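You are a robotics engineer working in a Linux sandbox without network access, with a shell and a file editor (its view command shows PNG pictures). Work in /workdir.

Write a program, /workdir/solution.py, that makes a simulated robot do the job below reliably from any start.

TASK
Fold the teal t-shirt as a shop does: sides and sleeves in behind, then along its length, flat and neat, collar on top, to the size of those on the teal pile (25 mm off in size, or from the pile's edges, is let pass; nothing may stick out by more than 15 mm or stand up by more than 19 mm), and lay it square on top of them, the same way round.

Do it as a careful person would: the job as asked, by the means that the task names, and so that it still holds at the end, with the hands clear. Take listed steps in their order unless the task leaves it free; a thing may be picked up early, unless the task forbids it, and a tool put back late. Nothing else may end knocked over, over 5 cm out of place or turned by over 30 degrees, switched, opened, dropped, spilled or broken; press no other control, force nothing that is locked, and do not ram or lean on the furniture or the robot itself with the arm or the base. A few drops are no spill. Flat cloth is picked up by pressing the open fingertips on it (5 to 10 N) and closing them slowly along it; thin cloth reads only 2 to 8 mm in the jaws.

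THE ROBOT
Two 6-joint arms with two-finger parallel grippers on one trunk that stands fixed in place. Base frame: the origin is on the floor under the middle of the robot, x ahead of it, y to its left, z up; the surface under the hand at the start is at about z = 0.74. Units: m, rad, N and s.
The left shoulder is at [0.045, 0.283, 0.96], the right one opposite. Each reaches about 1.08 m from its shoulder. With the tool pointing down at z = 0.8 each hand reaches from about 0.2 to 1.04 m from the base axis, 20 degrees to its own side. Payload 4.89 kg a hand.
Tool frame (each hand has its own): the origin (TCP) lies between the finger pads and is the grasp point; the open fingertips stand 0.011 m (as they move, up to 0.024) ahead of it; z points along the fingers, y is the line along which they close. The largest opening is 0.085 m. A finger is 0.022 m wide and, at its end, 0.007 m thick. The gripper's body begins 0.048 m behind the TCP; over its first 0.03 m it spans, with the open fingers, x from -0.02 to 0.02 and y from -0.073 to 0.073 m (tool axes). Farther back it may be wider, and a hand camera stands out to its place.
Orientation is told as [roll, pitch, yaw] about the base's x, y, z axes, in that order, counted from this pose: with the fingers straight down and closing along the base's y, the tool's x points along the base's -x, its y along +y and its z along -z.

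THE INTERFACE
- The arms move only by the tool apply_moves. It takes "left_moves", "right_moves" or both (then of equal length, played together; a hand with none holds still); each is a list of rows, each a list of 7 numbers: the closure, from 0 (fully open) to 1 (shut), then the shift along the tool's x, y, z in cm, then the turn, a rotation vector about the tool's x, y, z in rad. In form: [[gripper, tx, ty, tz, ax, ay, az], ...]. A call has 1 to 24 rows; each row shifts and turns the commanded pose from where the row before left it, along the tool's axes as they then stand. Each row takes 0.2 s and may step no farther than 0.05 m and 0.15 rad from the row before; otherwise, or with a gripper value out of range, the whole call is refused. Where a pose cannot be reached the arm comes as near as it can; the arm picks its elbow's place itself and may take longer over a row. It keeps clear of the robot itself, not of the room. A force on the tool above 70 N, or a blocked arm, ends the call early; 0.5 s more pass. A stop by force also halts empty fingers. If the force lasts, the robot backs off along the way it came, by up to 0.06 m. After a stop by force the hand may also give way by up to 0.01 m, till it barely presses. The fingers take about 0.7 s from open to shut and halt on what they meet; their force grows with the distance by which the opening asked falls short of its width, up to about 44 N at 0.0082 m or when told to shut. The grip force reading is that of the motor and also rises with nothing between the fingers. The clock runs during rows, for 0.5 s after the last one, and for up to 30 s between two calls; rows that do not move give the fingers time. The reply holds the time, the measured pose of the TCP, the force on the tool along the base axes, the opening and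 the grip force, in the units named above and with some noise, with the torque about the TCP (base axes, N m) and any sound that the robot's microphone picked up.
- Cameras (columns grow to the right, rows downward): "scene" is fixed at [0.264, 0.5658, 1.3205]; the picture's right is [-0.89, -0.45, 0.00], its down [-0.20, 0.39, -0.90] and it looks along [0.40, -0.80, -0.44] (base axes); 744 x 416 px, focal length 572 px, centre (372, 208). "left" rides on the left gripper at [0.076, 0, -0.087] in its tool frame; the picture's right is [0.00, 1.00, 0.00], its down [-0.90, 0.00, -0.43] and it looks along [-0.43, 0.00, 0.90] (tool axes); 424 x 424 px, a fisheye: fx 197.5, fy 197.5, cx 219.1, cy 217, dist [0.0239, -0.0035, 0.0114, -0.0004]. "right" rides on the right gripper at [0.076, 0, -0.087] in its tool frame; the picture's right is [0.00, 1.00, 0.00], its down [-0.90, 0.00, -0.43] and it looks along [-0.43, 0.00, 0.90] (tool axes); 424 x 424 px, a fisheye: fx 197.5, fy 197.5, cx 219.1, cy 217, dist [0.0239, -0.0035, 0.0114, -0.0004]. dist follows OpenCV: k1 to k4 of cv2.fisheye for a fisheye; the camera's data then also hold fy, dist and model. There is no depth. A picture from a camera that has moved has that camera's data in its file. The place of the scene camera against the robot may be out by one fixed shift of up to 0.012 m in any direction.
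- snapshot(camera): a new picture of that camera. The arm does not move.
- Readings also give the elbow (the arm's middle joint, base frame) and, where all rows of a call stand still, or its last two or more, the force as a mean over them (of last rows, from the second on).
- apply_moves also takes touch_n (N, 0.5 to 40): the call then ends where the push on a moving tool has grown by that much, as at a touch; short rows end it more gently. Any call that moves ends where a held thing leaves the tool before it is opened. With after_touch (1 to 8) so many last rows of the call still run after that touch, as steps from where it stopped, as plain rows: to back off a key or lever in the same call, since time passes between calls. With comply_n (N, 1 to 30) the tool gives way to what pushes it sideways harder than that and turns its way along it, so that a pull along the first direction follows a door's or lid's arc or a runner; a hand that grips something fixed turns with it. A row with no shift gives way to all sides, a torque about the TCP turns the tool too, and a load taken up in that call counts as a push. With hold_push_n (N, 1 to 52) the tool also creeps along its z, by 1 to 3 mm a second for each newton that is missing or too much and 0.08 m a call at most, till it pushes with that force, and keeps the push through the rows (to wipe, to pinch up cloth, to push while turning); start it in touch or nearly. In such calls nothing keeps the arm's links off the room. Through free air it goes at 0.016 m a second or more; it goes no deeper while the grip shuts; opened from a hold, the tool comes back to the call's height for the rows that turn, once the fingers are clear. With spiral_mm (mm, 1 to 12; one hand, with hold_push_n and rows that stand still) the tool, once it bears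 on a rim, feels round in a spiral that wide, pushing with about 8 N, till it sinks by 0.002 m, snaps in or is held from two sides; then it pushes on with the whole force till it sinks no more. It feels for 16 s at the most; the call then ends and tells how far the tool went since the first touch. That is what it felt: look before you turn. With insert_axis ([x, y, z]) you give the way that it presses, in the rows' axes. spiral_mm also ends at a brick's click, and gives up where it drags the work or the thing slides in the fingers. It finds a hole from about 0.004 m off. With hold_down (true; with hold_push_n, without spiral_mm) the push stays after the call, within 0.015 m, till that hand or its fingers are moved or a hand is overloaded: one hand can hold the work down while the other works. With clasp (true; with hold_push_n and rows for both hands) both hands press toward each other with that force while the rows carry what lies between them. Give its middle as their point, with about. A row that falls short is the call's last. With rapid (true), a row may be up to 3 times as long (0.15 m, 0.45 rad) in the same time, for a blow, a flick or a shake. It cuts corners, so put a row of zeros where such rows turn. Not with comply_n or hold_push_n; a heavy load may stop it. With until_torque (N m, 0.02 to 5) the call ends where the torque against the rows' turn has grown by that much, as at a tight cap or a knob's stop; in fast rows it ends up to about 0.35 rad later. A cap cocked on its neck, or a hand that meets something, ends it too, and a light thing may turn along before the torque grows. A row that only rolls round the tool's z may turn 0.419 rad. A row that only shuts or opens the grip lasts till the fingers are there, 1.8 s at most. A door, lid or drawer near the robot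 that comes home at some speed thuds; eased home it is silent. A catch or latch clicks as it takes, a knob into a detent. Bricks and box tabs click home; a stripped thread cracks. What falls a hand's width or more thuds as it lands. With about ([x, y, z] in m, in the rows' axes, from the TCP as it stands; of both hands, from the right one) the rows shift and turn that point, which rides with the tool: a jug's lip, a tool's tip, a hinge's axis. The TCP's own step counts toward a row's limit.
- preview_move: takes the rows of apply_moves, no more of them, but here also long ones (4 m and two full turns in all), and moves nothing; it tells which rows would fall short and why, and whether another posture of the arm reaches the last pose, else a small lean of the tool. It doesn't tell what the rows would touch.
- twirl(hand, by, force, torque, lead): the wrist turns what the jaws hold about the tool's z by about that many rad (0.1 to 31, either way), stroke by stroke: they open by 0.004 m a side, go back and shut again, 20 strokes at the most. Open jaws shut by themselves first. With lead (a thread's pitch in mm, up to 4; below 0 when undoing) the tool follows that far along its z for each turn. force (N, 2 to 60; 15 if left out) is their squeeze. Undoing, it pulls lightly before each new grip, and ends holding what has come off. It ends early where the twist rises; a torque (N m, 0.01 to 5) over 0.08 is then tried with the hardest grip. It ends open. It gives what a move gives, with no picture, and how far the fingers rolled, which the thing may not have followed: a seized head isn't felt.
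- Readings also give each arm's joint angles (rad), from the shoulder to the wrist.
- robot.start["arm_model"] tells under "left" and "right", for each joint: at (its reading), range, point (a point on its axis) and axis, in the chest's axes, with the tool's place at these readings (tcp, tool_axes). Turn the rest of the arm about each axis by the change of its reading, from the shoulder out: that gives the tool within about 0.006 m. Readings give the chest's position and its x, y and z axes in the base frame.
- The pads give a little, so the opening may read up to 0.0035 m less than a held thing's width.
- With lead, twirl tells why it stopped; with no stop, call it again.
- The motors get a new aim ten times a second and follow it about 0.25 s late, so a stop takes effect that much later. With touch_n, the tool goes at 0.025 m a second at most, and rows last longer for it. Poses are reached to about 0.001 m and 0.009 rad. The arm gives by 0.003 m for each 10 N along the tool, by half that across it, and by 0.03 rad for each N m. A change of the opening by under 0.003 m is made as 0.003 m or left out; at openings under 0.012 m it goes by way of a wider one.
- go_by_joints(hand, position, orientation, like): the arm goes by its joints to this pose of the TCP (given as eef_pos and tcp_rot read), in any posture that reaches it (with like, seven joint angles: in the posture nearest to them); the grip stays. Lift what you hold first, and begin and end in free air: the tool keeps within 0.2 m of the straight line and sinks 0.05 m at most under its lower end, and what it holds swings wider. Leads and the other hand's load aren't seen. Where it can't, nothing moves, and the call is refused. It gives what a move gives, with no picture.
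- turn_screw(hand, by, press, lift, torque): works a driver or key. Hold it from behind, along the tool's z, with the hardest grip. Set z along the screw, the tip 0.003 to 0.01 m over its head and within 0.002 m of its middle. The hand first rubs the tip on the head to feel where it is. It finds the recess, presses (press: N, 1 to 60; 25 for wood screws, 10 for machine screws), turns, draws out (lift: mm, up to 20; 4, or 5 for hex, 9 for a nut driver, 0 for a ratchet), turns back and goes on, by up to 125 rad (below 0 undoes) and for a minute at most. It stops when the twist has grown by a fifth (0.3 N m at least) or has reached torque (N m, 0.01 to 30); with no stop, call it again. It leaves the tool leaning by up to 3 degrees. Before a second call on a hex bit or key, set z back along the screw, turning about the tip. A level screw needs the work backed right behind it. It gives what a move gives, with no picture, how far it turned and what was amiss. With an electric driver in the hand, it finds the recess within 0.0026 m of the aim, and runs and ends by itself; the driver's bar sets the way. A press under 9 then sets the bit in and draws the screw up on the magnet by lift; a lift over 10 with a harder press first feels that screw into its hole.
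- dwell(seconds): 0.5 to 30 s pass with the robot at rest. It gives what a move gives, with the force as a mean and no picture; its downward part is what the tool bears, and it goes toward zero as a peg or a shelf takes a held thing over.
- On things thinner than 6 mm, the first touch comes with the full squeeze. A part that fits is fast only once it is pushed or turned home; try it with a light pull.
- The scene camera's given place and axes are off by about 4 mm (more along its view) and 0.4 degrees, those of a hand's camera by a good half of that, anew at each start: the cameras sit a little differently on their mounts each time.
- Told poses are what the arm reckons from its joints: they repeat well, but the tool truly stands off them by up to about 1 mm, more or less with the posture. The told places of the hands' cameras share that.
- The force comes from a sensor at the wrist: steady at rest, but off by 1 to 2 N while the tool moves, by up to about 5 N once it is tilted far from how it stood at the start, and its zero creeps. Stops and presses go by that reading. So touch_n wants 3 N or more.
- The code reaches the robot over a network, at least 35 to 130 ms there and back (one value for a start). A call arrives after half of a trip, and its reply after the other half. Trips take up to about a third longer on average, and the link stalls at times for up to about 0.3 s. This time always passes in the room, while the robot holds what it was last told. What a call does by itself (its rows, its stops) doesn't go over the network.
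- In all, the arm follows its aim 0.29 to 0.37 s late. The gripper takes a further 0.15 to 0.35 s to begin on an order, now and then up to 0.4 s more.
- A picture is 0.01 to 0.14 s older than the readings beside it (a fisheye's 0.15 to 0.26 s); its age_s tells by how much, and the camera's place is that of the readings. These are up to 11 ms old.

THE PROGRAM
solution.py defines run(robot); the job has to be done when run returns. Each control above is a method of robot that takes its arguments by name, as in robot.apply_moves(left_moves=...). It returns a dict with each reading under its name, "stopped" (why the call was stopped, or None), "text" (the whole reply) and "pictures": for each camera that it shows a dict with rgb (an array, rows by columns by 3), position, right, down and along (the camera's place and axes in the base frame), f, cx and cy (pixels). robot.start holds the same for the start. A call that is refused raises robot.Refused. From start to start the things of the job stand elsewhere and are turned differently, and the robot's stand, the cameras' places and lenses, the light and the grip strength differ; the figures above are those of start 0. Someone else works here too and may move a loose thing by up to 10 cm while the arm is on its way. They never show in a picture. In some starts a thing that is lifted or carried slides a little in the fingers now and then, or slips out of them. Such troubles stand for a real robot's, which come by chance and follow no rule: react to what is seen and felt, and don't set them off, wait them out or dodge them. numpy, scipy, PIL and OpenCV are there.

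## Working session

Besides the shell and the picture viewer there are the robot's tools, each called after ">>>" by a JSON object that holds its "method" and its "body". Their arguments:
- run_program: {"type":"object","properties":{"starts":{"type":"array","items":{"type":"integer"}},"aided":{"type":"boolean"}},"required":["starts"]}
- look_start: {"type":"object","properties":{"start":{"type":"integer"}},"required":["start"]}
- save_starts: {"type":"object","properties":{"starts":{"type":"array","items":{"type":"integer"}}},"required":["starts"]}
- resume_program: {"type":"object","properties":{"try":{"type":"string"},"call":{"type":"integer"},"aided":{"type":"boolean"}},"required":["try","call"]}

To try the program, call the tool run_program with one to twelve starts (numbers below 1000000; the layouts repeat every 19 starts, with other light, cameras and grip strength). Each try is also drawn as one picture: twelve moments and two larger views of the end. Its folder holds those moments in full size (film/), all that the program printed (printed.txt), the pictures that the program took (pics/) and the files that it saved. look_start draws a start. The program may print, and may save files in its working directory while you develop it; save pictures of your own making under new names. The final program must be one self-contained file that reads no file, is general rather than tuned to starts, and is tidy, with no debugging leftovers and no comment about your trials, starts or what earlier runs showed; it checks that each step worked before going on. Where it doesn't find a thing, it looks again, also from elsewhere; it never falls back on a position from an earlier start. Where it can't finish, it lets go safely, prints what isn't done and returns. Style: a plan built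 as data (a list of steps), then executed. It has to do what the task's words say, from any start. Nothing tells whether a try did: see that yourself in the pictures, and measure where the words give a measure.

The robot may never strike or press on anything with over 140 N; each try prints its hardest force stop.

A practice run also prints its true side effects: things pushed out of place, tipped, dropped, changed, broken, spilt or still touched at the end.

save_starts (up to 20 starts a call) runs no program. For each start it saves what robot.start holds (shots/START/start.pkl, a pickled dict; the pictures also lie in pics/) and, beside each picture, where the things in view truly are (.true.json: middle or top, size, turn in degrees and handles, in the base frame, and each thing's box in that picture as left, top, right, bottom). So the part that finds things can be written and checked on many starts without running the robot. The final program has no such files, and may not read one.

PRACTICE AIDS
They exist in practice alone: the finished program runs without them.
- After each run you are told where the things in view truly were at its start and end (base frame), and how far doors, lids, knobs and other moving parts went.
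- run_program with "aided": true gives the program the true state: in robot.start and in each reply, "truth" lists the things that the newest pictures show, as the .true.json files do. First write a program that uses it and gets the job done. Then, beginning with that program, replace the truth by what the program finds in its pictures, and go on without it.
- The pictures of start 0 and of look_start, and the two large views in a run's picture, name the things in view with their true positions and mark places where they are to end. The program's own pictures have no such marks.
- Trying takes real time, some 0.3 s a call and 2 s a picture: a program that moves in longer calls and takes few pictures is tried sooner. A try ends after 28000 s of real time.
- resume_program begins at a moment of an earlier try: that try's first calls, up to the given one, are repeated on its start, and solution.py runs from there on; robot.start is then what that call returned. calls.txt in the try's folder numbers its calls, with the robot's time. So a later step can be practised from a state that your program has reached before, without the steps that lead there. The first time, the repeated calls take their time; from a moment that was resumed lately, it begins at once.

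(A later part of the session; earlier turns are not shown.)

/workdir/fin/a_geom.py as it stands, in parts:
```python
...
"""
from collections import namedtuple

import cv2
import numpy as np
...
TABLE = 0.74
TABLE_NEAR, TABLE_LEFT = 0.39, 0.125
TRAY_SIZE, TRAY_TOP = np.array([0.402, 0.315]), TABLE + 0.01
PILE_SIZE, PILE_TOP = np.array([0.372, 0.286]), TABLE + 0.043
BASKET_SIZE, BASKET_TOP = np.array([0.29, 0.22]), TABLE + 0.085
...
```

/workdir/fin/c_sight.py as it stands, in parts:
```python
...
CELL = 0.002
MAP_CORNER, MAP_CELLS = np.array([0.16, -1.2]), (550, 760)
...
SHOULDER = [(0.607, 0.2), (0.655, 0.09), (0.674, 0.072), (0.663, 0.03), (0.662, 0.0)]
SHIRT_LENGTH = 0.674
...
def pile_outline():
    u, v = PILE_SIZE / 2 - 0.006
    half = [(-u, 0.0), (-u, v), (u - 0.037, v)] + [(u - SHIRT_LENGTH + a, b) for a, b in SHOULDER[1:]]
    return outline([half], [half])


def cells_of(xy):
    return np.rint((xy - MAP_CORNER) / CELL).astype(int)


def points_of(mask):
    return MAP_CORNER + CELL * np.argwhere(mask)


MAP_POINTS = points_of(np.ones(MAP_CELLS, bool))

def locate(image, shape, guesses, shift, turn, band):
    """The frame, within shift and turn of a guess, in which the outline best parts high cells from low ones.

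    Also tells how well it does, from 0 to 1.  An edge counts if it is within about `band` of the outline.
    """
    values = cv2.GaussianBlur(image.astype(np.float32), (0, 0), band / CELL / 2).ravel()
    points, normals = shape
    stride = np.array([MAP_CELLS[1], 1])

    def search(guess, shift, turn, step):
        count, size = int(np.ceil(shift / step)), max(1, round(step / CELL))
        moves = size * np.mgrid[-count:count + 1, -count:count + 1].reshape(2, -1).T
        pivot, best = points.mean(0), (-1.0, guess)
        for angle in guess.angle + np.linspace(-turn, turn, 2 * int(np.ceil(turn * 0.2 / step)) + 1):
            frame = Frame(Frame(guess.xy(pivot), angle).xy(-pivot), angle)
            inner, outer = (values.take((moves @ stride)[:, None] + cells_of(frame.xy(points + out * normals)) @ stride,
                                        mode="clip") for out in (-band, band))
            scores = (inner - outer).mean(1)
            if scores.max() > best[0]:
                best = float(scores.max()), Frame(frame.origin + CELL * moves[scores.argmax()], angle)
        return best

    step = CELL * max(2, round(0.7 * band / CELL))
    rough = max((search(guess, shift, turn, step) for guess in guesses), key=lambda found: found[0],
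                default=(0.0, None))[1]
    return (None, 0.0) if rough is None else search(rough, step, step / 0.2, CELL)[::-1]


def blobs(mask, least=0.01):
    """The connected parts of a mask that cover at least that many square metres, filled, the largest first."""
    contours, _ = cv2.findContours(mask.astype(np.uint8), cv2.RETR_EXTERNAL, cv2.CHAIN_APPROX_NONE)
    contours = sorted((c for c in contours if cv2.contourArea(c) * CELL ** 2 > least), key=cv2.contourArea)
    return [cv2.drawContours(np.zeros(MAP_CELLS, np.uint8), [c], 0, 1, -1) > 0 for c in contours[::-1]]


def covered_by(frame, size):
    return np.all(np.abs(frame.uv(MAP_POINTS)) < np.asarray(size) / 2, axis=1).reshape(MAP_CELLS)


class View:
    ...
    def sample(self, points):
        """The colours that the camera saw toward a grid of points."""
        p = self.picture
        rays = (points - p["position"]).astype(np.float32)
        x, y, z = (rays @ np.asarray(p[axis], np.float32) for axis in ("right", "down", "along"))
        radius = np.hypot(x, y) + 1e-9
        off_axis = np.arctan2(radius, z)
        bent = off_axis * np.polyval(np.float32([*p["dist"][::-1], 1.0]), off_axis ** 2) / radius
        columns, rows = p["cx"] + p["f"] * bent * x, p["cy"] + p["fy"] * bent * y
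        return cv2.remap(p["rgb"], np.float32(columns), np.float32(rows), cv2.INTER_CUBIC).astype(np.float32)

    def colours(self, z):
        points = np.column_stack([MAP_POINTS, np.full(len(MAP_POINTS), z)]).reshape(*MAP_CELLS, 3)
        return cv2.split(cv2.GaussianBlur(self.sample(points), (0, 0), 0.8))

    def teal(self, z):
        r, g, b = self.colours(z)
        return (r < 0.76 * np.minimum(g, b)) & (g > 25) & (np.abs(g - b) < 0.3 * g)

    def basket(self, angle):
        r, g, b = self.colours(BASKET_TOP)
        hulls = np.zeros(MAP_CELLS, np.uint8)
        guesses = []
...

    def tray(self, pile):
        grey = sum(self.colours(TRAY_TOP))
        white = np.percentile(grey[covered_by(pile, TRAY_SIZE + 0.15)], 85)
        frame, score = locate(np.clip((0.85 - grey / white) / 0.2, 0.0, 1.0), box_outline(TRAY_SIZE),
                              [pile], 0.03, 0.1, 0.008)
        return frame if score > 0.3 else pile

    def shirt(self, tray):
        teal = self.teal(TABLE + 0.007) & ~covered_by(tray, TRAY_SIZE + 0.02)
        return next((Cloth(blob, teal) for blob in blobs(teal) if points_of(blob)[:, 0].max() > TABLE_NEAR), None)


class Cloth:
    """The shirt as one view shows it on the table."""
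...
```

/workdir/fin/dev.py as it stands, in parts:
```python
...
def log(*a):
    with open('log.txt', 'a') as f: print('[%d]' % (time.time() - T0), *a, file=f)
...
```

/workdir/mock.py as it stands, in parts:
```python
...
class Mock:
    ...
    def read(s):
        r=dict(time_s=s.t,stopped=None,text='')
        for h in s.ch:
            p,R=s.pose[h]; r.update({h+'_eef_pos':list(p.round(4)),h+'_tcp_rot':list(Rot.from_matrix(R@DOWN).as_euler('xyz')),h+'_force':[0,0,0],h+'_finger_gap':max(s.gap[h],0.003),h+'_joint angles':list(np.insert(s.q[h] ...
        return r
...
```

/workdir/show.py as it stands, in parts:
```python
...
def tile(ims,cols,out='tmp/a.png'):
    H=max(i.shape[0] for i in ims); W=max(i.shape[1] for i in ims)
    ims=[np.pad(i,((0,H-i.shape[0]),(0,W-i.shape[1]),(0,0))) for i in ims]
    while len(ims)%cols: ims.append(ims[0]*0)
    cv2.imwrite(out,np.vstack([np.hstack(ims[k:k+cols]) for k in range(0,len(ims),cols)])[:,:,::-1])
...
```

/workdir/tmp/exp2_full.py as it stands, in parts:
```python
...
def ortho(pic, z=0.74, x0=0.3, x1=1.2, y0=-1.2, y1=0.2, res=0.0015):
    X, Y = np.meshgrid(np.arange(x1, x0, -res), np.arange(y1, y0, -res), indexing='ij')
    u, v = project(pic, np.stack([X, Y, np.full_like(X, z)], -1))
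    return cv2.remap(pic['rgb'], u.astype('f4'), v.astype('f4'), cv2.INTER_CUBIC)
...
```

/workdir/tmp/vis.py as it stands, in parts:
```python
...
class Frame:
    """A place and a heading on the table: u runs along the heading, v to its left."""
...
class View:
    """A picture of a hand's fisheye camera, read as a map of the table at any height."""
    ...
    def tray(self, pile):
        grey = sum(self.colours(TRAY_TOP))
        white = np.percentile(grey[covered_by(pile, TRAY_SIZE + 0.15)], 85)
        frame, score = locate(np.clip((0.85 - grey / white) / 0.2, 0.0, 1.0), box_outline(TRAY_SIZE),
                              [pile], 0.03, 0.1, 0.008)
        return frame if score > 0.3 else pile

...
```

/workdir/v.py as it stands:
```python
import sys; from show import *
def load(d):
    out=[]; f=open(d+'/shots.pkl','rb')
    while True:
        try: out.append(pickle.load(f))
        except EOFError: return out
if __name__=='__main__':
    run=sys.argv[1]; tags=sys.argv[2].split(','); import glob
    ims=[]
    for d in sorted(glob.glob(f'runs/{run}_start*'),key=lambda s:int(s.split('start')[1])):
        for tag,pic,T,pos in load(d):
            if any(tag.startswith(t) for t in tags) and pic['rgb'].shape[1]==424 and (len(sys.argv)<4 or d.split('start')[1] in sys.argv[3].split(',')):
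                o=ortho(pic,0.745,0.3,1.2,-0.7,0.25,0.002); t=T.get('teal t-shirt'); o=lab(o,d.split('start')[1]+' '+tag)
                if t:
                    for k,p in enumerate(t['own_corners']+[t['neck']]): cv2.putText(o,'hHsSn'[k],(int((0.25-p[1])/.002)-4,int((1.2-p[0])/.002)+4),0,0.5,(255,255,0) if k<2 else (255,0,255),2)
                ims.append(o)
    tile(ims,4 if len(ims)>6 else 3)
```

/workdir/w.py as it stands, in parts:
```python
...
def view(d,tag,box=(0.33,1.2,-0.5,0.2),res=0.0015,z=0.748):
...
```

View /workdir/tmp/a.png

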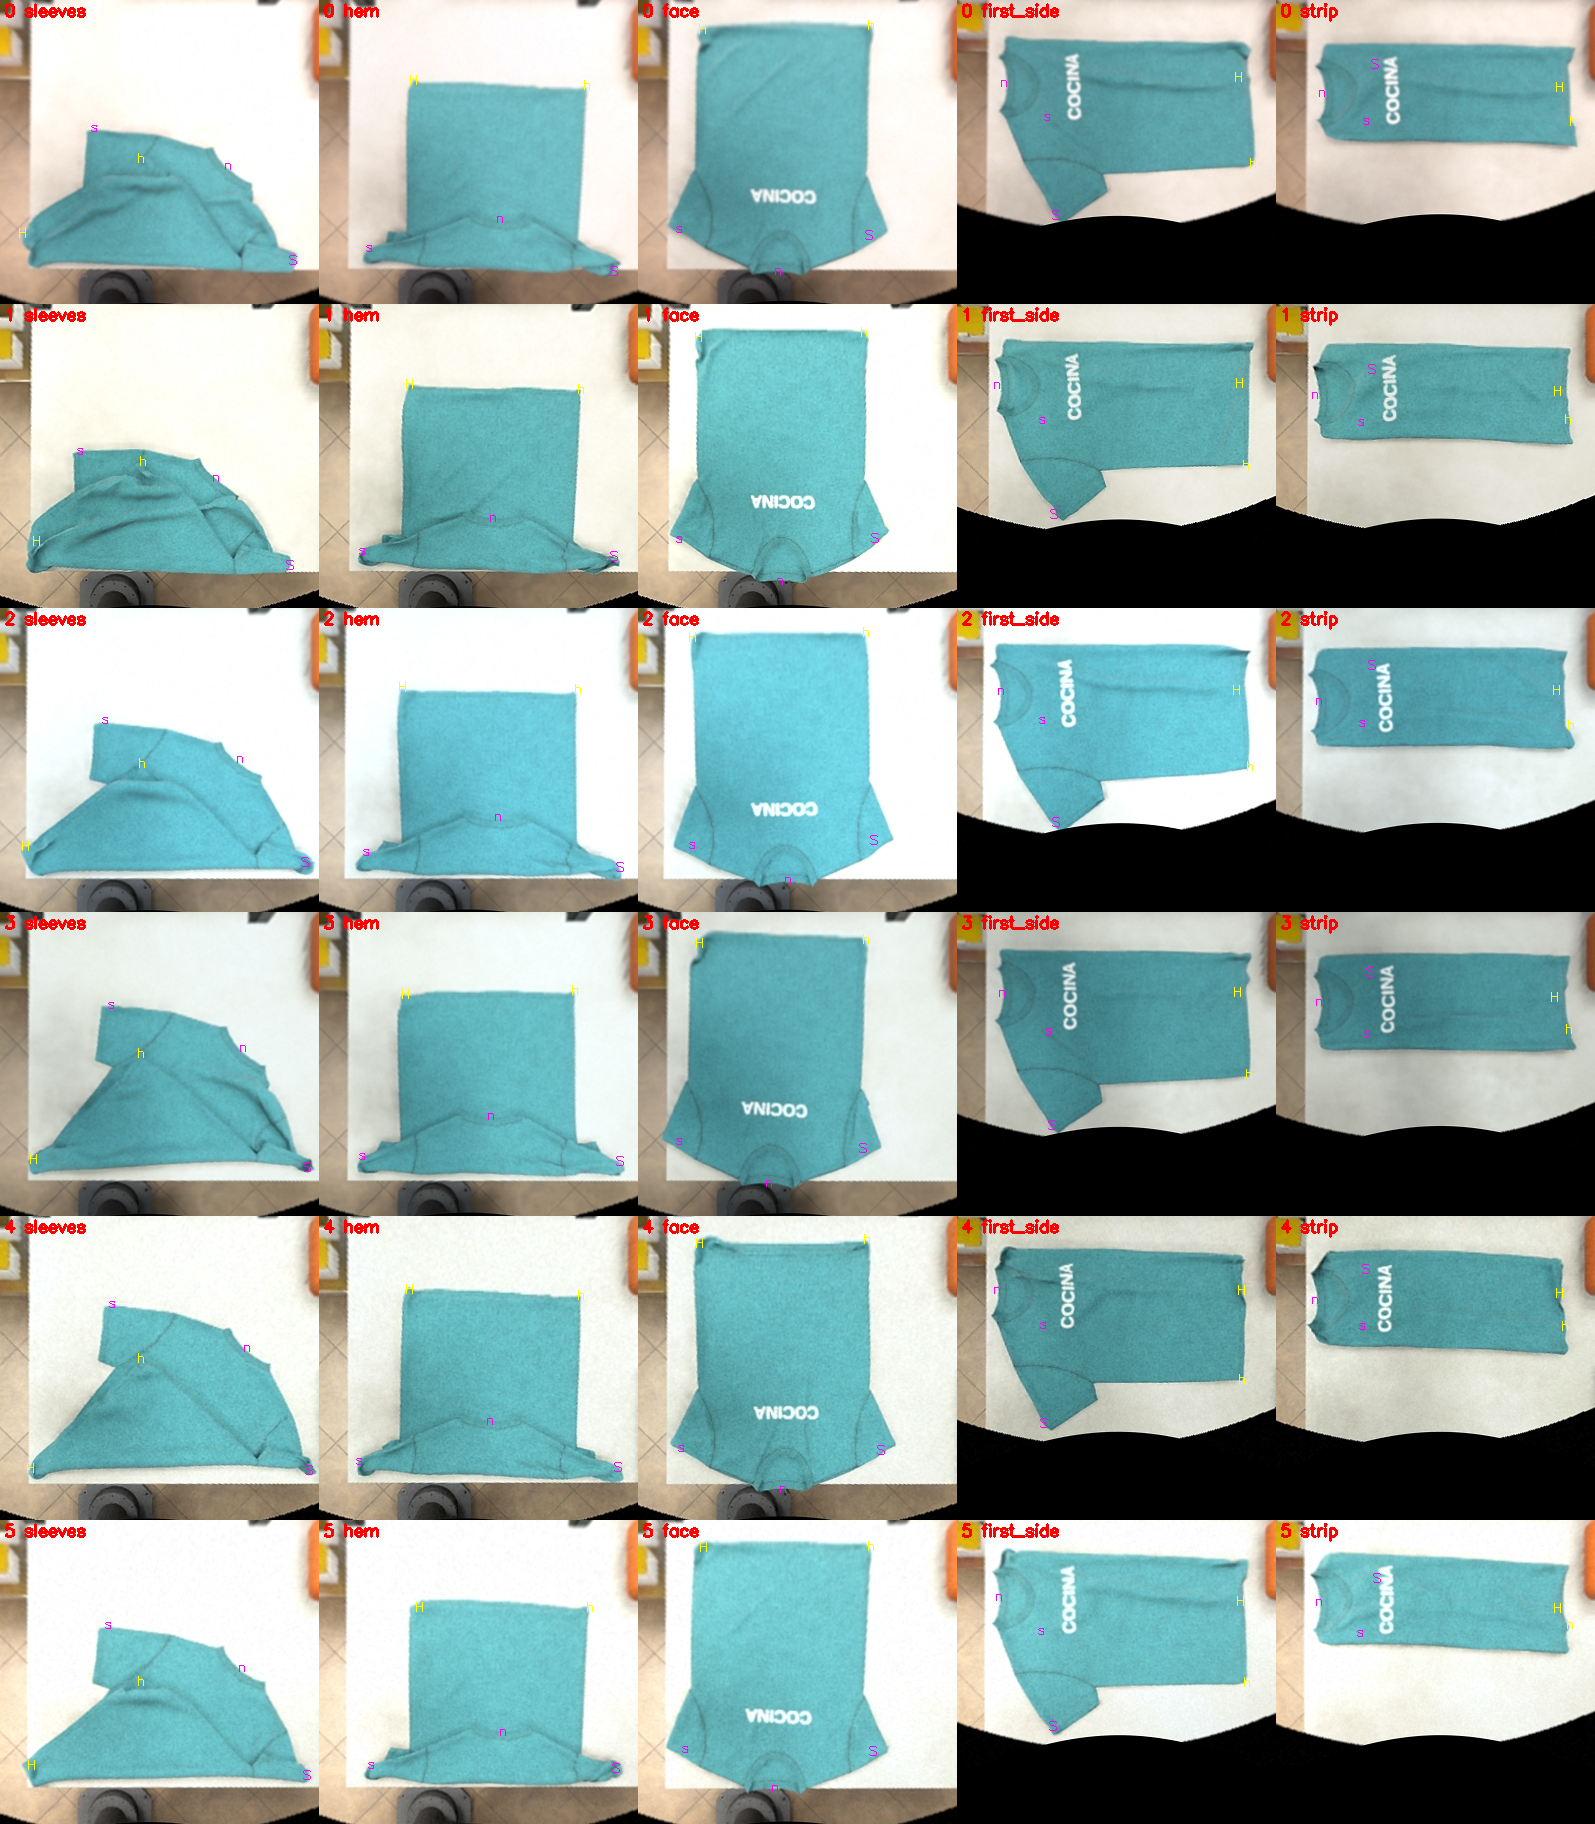

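```bash
cd /workdir && cat > t4.py <<'E'
import sys,glob; sys.path.insert(0,'tmp'); from w import *; import vis as V
ims=[]
for d in sorted(glob.glob('runs/026_start*')+glob.glob('runs/023_start*')):
    L=load(d)
    for t,p,T,_ in L:
        if t in ('fetch_tray','clear_tray','survey') and 'folded teal t-shirt' in T and 'uniform tray' in T and T['folded teal t-shirt']['centre'][2]>0.76:
            P=T['folded teal t-shirt']; Y=T['uniform tray']; v=V.View(p)
            if abs(p['position'][1]-P['centre'][1])>0.1: continue
            pile=v.pile(V.Frame(P['centre'],0.)); 
            if not pile: print(d,t,'none'); continue
            tr=v.tray(pile); e=pile.origin-P['centre'][:2]
            print(d[5:],t,'cam',np.round(np.array(p['position'][:2])-P['centre'][:2],2),'pile',(1000*e).round(),round(np.degrees(pile.angle)-P['yaw']-90,1),'tray',(1000*(tr.origin-Y['centre'][:2])).round(),round(np.degrees(tr.angle)-Y['yaw']-90,1))
            if abs(e).max()>0.011: ims.append(lab(ortho(p,0.779,0.25,1.1,-0.5,0.3,0.002),d[5:]))
if ims: tile(ims,3)
E
python3 t4.py
```

```text
023_start0 clear_tray cam [0.14 0.03] pile [-4. -2.] 0.6 tray [-1. -1.] -0.8
023_start0 clear_tray cam [ 0.02 -0.01] pile [-6. -3.] -0.4 tray [-5. -2.] 0.3
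023_start0 fetch_tray cam [ 0.02 -0.  ] pile [-6. -4.] -0.4 tray [-5. -3.] -0.3
023_start0 fetch_tray cam [0.01 0.  ] pile [-6. -4.] 1.0 tray [-5. -4.] 0.1
023_start1 clear_tray cam [ 0.02 -0.01] pile [-2. -5.] 0.1 tray [-0. -4.] -0.3
023_start1 clear_tray cam [ 0.02 -0.01] pile [-3. -5.] -1.0 tray [-2. -4.] 0.0
023_start1 fetch_tray cam [ 0.02 -0.01] pile [-3. -5.] -1.0 tray [-4. -4.] 0.0
023_start1 fetch_tray cam [ 0.02 -0.  ] pile [-3. -4.] 0.6 tray [-30.  -4.] 0.7
023_start2 clear_tray cam [0.14 0.06] pile [-4.  3.] 1.0 tray [-3.  4.] 0.1
023_start2 clear_tray cam [ 0.02 -0.  ] pile [-6.  3.] 0.1 tray [-3.  4.] 0.3
023_start2 clear_tray cam [ 0.02 -0.01] pile [-7.  3.] 0.1 tray [-4.  5.] -0.3
023_start2 fetch_tray cam [0.02 0.  ] pile [-7.  3.] 0.1 tray [-4.  5.] -0.3
023_start2 fetch_tray cam [0.02 0.  ] pile [-8.  4.] -0.6 tray [-4.  5.] -0.1
023_start3 clear_tray cam [0.14 0.06] pile [-4.  0.] 0.4 tray [-2.  2.] -1.1
023_start3 clear_tray cam [ 0.02 -0.01] pile [-5. -1.] -0.5 tray [-4.  1.] -0.1
023_start3 fetch_tray cam [ 0.02 -0.01] pile [-5. -2.] 0.1 tray [-4. -0.] 0.3
023_start3 fetch_tray cam [ 0.02 -0.  ] pile [-4. -0.] 0.6 tray [-29.   1.] -0.3
023_start4 clear_tray cam [0.14 0.06] pile [-2. -1.] -0.7 tray [1. 1.] -0.5
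023_start4 clear_tray cam [ 0.02 -0.01] pile [-2. -2.] 0.1 tray [-1. -1.] 0.3
023_start4 fetch_tray cam [ 0.02 -0.01] pile [-2. -3.] 0.1 tray [-1. -2.] 0.3
023_start4 fetch_tray cam [0.02 0.  ] pile [-2. -3.] 0.1 tray [-0. -2.] 0.3
023_start5 clear_tray cam [ 0.02 -0.  ] pile [-2.  2.] 0.0 tray [1. 1.] -0.5
023_start5 clear_tray cam [ 0.02 -0.01] pile [-2.  2.] 0.1 tray [-1. -0.] 0.0
026_start0 clear_tray cam [0.15 0.04] pile [-4. -2.] 0.6 tray [-1. -1.] -0.8
026_start0 clear_tray cam [ 0.02 -0.01] pile [-6. -3.] 0.6 tray [-6. -2.] -0.3
026_start0 fetch_tray cam [ 0.01 -0.01] pile [-5. -4.] 0.6 tray [-5. -3.] -0.3
026_start0 fetch_tray cam [0.01 0.  ] pile [-6. -4.] 0.6 tray [-4. -4.] -0.9
026_start1 clear_tray cam [ 0.02 -0.01] pile [-4. -5.] -0.4 tray [-1. -4.] 0.0
026_start1 clear_tray cam [ 0.02 -0.01] pile [-3. -5.] 0.1 tray [-1. -4.] 0.3
026_start1 fetch_tray cam [ 0.02 -0.01] pile [-3. -7.] -1.0 tray [-1. -6.] 0.0
026_start1 fetch_tray cam [0.02 0.  ] pile [-2. -5.] 0.6 tray [-1. -4.] -0.3
026_start2 clear_tray cam [0.16 0.07] pile [-4.  5.] 1.1 tray [-1.  8.] -0.9
026_start2 clear_tray cam [ 0.02 -0.01] pile [-8.  3.] -0.4 tray [-6.  4.] 0.3
026_start2 clear_tray cam [ 0.02 -0.  ] pile [-8.  3.] 0.0 tray [-5.  4.] -0.3
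026_start2 fetch_tray cam [0.02 0.  ] pile [-8.  2.] 0.0 tray [-5.  3.] 0.0
026_start2 fetch_tray cam [0.01 0.  ] pile [-8.  3.] 0.0 tray [-3.  4.] 0.1
026_start3 clear_tray cam [0.16 0.07] pile [-4.  2.] -0.2 tray [-2.  2.] -1.1
026_start3 clear_tray cam [ 0.02 -0.01] pile [-5. -1.] 0.1 tray [-3. -0.] 0.3
026_start3 clear_tray cam [ 0.02 -0.01] pile [-4. -1.] -0.4 tray [-3.  1.] -0.3
026_start3 fetch_tray cam [ 0.02 -0.01] pile [-5. -2.] -0.4 tray [-4.  0.] 0.3
026_start3 fetch_tray cam [0.02 0.  ] pile [-5. -1.] 0.6 tray [31. -1.] 0.1
026_start3 fetch_tray cam [ 0.05 -0.  ] pile [-5. -0.] 0.0 tray [-29.   2.] 0.1
026_start4 clear_tray cam [0.16 0.07] pile [-2.  1.] -0.7 tray [1. 1.] 0.1
026_start4 clear_tray cam [ 0.02 -0.02] pile [-2. -3.] -0.4 tray [-1. -2.] -0.3
026_start4 fetch_tray cam [ 0.02 -0.01] pile [-2. -3.] 0.0 tray [-1. -2.] 0.2
026_start4 fetch_tray cam [ 0.02 -0.  ] pile [-3. -2.] 0.0 tray [ 1. -2.] 0.0
026_start5 clear_tray cam [ 0.02 -0.01] pile [-2.  2.] 0.1 tray [3. 1.] 0.3
026_start5 clear_tray cam [ 0.02 -0.  ] pile [-4.  1.] -0.4 tray [-3.  0.] 0.0
026_start5 fetch_tray cam [ 0.02 -0.  ] pile [-2.  0.] -0.4 tray [-1. -1.] 0.6
026_start5 fetch_tray cam [0.02 0.  ] pile [-2.  1.] 0.6 tray [-1.  1.] 0.7
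```

```bash
cd /workdir && python3 - <<'E'
import glob,os,pickle,numpy as np
from v import load
for f in sorted(glob.glob('runs/004_start*')):
    T=[]
    for p,TT in load(f)[0]: T+=TT
    tr=[t for t in T if t['name']=='uniform tray']; pl=[t for t in T if t['name']=='folded teal t-shirt' and t['centre'][2]>0.76]
    if tr and pl: print(f[-7:],np.round(np.array(pl[0]['centre'])-tr[0]['centre'],3),pl[0]['yaw']-tr[0]['yaw'],tr[0]['centre'],tr[0]['yaw'],pl[0]['size'])
E
cp -r fin tmp/fin_026
python3 - <<'E'
s=open('/workdir/fin/c_sight.py').read()
a=s.index('    def tray(self, pile):'); b=s.index('    def shirt(self, tray):')
s=s[:a]+s[b:]
s=s.replace('''    def shirt(self, tray):
        teal = self.teal(TABLE + 0.007) & ~covered_by(tray, TRAY_SIZE + 0.02)
        return next((Cloth(blob, teal) for blob in blobs(teal) if points_of(blob)[:, 0].max() > TABLE_NEAR), None)
''','''    def shirt(self, pile):
        teal = self.teal(TABLE + 0.007) & ~covered_by(pile, TRAY_SIZE + 0.02)
        return next((Cloth(blob, teal) for blob in blobs(teal) if points_of(blob)[:, 0].max() > TABLE_NEAR), None)

    def weave(self, points):
        """The fine pattern of the teal cloth toward a grid of points, and where there is such cloth."""
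        colours = self.sample(points)
        cloth = cv2.morphologyEx(is_teal(colours).astype(np.uint8), cv2.MORPH_CLOSE, np.ones((21, 21)))
        inner = cv2.erode(cloth, np.ones((5, 5))).astype(np.float32)

        def mean(image, width):
            return blurred(image * inner, width) / (blurred(inner, width) + 1e-4)

        light = np.log(colours.mean(2) + 5)
        pattern = (mean(light, 0.6) - mean(light, 2.5)) * inner
        return pattern / np.sqrt(mean(pattern ** 2, 2.5) + 1e-5), cloth


def relief(views, pile):
    """Places in the pile's frame and the height of the cloth over the pile there: where the views' weaves agree."""
    uv = np.stack(np.mgrid[-0.23:0.23:0.0012, -0.19:0.19:0.0012], axis=-1)
    xy, heights, scores = pile.xy(uv), np.arange(-0.009, 0.075, 0.0015), []
    for height in heights:
        points = np.dstack([xy, np.full(xy.shape[:2], PILE_TOP + height)])
        patterns, cloths = zip(*(view.weave(points) for view in views))
        agreement = np.mean([a * b for a, b in combinations(patterns, 2)], axis=0)
        scores.append(blurred(agreement, 3.5) * np.min(cloths, axis=0))
    best = cv2.medianBlur(np.argmax(scores, axis=0).astype(np.uint8), 11)
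    sure = np.take_along_axis(np.array(scores), best[None], axis=0)[0] > 0.2
    return uv[sure], heights[best[sure]]
''')
s=s.replace('''        points = np.column_stack([MAP_POINTS, np.full(len(MAP_POINTS), z)]).reshape(*MAP_CELLS, 3)
        return cv2.split(cv2.GaussianBlur(self.sample(points), (0, 0), 0.8))

    def teal(self, z):
        r, g, b = self.colours(z)
        return (r < 0.76 * np.minimum(g, b)) & (g > 25) & (np.abs(g - b) < 0.3 * g)

    def basket(self, angle):
        r, g, b = self.colours(BASKET_TOP)
''','''        return self.sample(np.column_stack([MAP_POINTS, np.full(len(MAP_POINTS), z)]).reshape(*MAP_CELLS, 3))

    def teal(self, z):
        return is_teal(self.colours(z))

    def basket(self, angle):
        r, g, b = cv2.split(blurred(self.colours(BASKET_TOP), 0.8))
''')
s=s.replace('''def locate(image''','''def blurred(image, width):
    return cv2.GaussianBlur(image.astype(np.float32), (0, 0), width)


def is_teal(colours):
    r, g, b = cv2.split(blurred(colours, 0.8))
    return (r < 0.76 * np.minimum(g, b)) & (g > 25) & (np.abs(g - b) < 0.3 * g)


def locate(image''')
s=s.replace("values = cv2.GaussianBlur(image.astype(np.float32), (0, 0), band / CELL / 2).ravel()","values = blurred(image, band / CELL / 2).ravel()")
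s=s.replace('''    u, v = PILE_SIZE / 2 - 0.006
    half = [(-u, 0.0), (-u, v), (u - 0.037, v)] + [(u - SHIRT_LENGTH + a, b) for a, b in SHOULDER[1:]]
''','''    u, v = PILE_SIZE / 2 - (0.002, 0.006)
    collar = u - 0.008
    half = [(-u, 0.0), (-u, v), (collar - 0.037, v)] + [(collar - SHIRT_LENGTH + a, b) for a, b in SHOULDER[1:]]
''')
s=s.replace("        return cv2.remap(p[\"rgb\"], np.float32(columns), np.float32(rows), cv2.INTER_CUBIC).astype(np.float32)","        return cv2.remap(p[\"rgb\"], np.float32(columns), np.float32(rows), cv2.INTER_CUBIC).astype(np.float32)")
open('/workdir/fin/c_sight.py','w').write(s)
s=open('/workdir/fin/a_geom.py').read()
s=s.replace("from collections import namedtuple\n","from collections import namedtuple\nfrom itertools import combinations\n")
s=s.replace("TRAY_SIZE, TRAY_TOP = np.array([0.402, 0.315]), TABLE + 0.01","TRAY_SIZE = np.array([0.402, 0.315])")
open('/workdir/fin/a_geom.py','w').write(s)
E
./mk; cat > t5.py <<'E'
import sys,glob,time; sys.path.insert(0,'tmp'); from w import *; import vis as V
for d in sorted(sum((glob.glob(f'runs/{r}_start*') for r in sys.argv[1].split(',')),[])):
    S=get(d[5:],'st_done') or get(d[5:],'see_result')
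    L=[(p,T) for t,p,T,_ in load(d) if t=='fetch_tray']
    if not L: continue
    P=L[-1][1]['folded teal t-shirt']; pile=V.View(L[-1][0]).pile(V.Frame(P['centre'],0.)); print(d,'pile err',(1000*(pile.origin-P['centre'][:2])).round())
    for i in range(0,len(S)-2,3):
        views=[V.View(p) for p,_ in S[i:i+3]]; q=S[i+1][1]['teal t-shirt']; t=time.time()
        uv,h=V.relief(views,pile); dt=time.time()-t
        blob=next(b for b in V.blobs(views[1].teal(V.PILE_TOP+0.015)) if b[tuple(V.cells_of(pile.origin))]); s=pile.uv(V.points_of(blob))
        hi=uv[h>0.01]
        print('   top %.0f'%(1000*(q['top_z']-0.783)),'h',(1000*np.percentile(h,[50,95,99,99.7])).round(1),'sure %.2f'%(len(h)*0.0012**2/V.PILE_SIZE.prod()),'sil',(1000*(s.min(0)+V.PILE_SIZE/2)).round(),(1000*(s.max(0)-V.PILE_SIZE/2)).round(),
              'rel',(1000*(np.percentile(hi,1,axis=0)+V.PILE_SIZE/2)).round(),(1000*(np.percentile(hi,99,axis=0)-V.PILE_SIZE/2)).round(),'%.1fs'%dt)
E
python3 t5.py 026,023
```

```text
_start1 [0.001 0.003 0.028] 1.0 [0.653, -0.725, 0.745] -93.0 [0.286, 0.372, 0.02]
start10 [0.002 0.003 0.028] 1.0 [0.651, -0.827, 0.745] -93.0 [0.286, 0.372, 0.02]
start11 [0.001 0.003 0.028] 0.0 [0.654, -0.79, 0.745] -84.0 [0.286, 0.372, 0.02]
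start12 [0.001 0.003 0.028] 1.0 [0.654, -0.799, 0.745] -87.0 [0.286, 0.372, 0.02]
_start2 [0.001 0.003 0.028] 0.0 [0.647, -0.762, 0.745] -85.0 [0.286, 0.372, 0.02]
_start3 [0.    0.002 0.028] 0.0 [0.645, -0.799, 0.745] -86.0 [0.286, 0.372, 0.02]
_start4 [0.001 0.002 0.028] 1.0 [0.638, -0.788, 0.745] -80.0 [0.286, 0.372, 0.02]
_start5 [0.001 0.003 0.028] 1.0 [0.651, -0.722, 0.745] -90.0 [0.286, 0.372, 0.02]
_start6 [0.001 0.003 0.028] 0.0 [0.645, -0.835, 0.745] -90.0 [0.286, 0.372, 0.02]
_start7 [0.001 0.002 0.028] 1.0 [0.637, -0.84, 0.745] -84.0 [0.286, 0.372, 0.02]
_start8 [0.001 0.003 0.028] 0.0 [0.647, -0.813, 0.745] -82.0 [0.286, 0.372, 0.02]
_start9 [0.001 0.003 0.028] 0.0 [0.645, -0.835, 0.745] -90.0 [0.286, 0.372, 0.02]
runs/023_start0 pile err [-2. -4.]
   top 38 h [15.  31.5 34.5 61.5] sure 0.98 sil [-13. -18.] [-15.  32.] rel [-3. -4.] [-42.  13.] 3.4s
   top 56 h [13.5 46.5 52.5 54. ] sure 0.92 sil [5. 2.] [-19.  40.] rel [14. 13.] [-69.   1.] 2.5s
runs/023_start1 pile err [ 1. -4.]
   top 41 h [15.  30.  34.5 36. ] sure 1.02 sil [ -8. -32.] [-10.  23.] rel [  2. -19.] [-42.   7.] 2.6s
   top 74 h [16.5 49.5 64.5 69. ] sure 0.96 sil [ 13. -16.] [-19.  39.] rel [22. -1.] [-50.   5.] 2.8s
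   top 66 h [13.5 49.5 60.  61.5] sure 0.94 sil [ 15. -12.] [-20.  50.] rel [32.  2.] [-54.  13.] 2.8s
runs/023_start2 pile err [-4.  4.]
   top 39 h [22.5 36.  40.5 42. ] sure 0.96 sil [-18.  -2.] [-22.  53.] rel [ 2. 14.] [-48.  28.] 2.6s
   top 50 h [18.  37.5 43.5 43.5] sure 0.96 sil [-8.  9.] [-20.  48.] rel [ 5. 18.] [-56.   9.] 3.1s
   top 61 h [16.5 45.  52.5 57. ] sure 0.96 sil [0. 8.] [-22.  46.] rel [ 8. 31.] [-58.  -1.] 3.1s
runs/023_start3 pile err [-0.  0.]
   top 41 h [18.  31.5 37.5 39. ] sure 1.01 sil [-13. -24.] [-17.  29.] rel [ -3. -11.] [-45.  17.] 2.9s
   top 73 h [13.5 49.5 66.  67.5] sure 0.95 sil [ 10. -16.] [-25.  47.] rel [21. -4.] [-61.   2.] 2.8s
   top 63 h [13.5 46.5 57.  60. ] sure 0.96 sil [ 13. -14.] [-23.  45.] rel [26. -4.] [-72.   3.] 2.5s
runs/023_start4 pile err [ 2. -2.]
   top 51 h [21. 33. 45. 66.] sure 0.89 sil [-12.  -5.] [-13.  33.] rel [ 3. 13.] [-38.  13.] 2.4s
runs/026_start0 pile err [-2. -4.]
   top 46 h [22.5 36.  40.5 42. ] sure 0.83 sil [ 1. -2.] [-8.  4.] rel [10. 12.] [-33. -15.] 2.3s
runs/026_start1 pile err [ 2. -5.]
   top 37 h [22.5 30.  31.5 37.5] sure 0.87 sil [3. 1.] [-3.  5.] rel [15. 11.] [-25.  -8.] 2.8s
runs/026_start2 pile err [-4.  3.]
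   top 37 h [24.  33.  34.5 36. ] sure 0.86 sil [-4.  2.] [-14.   6.] rel [ 8. 12.] [-33.  -8.] 2.9s
runs/026_start3 pile err [-1. -0.]
   top 43 h [27.  34.5 37.5 39. ] sure 0.86 sil [-3.  1.] [-5.  9.] rel [11. 12.] [-26.  -3.] 3.0s
runs/026_start4 pile err [ 1. -2.]
   top 44 h [22.5 34.5 37.5 40.5] sure 0.82 sil [ 3. -2.] [-9. 16.] rel [14. 15.] [-34.  -8.] 2.2s
runs/026_start5 pile err [2. 1.]
   top 42 h [24.  34.5 39.  40.5] sure 0.78 sil [9. 7.] [-5. 15.] rel [18. 23.] [-31.  -2.] 1.9s
```

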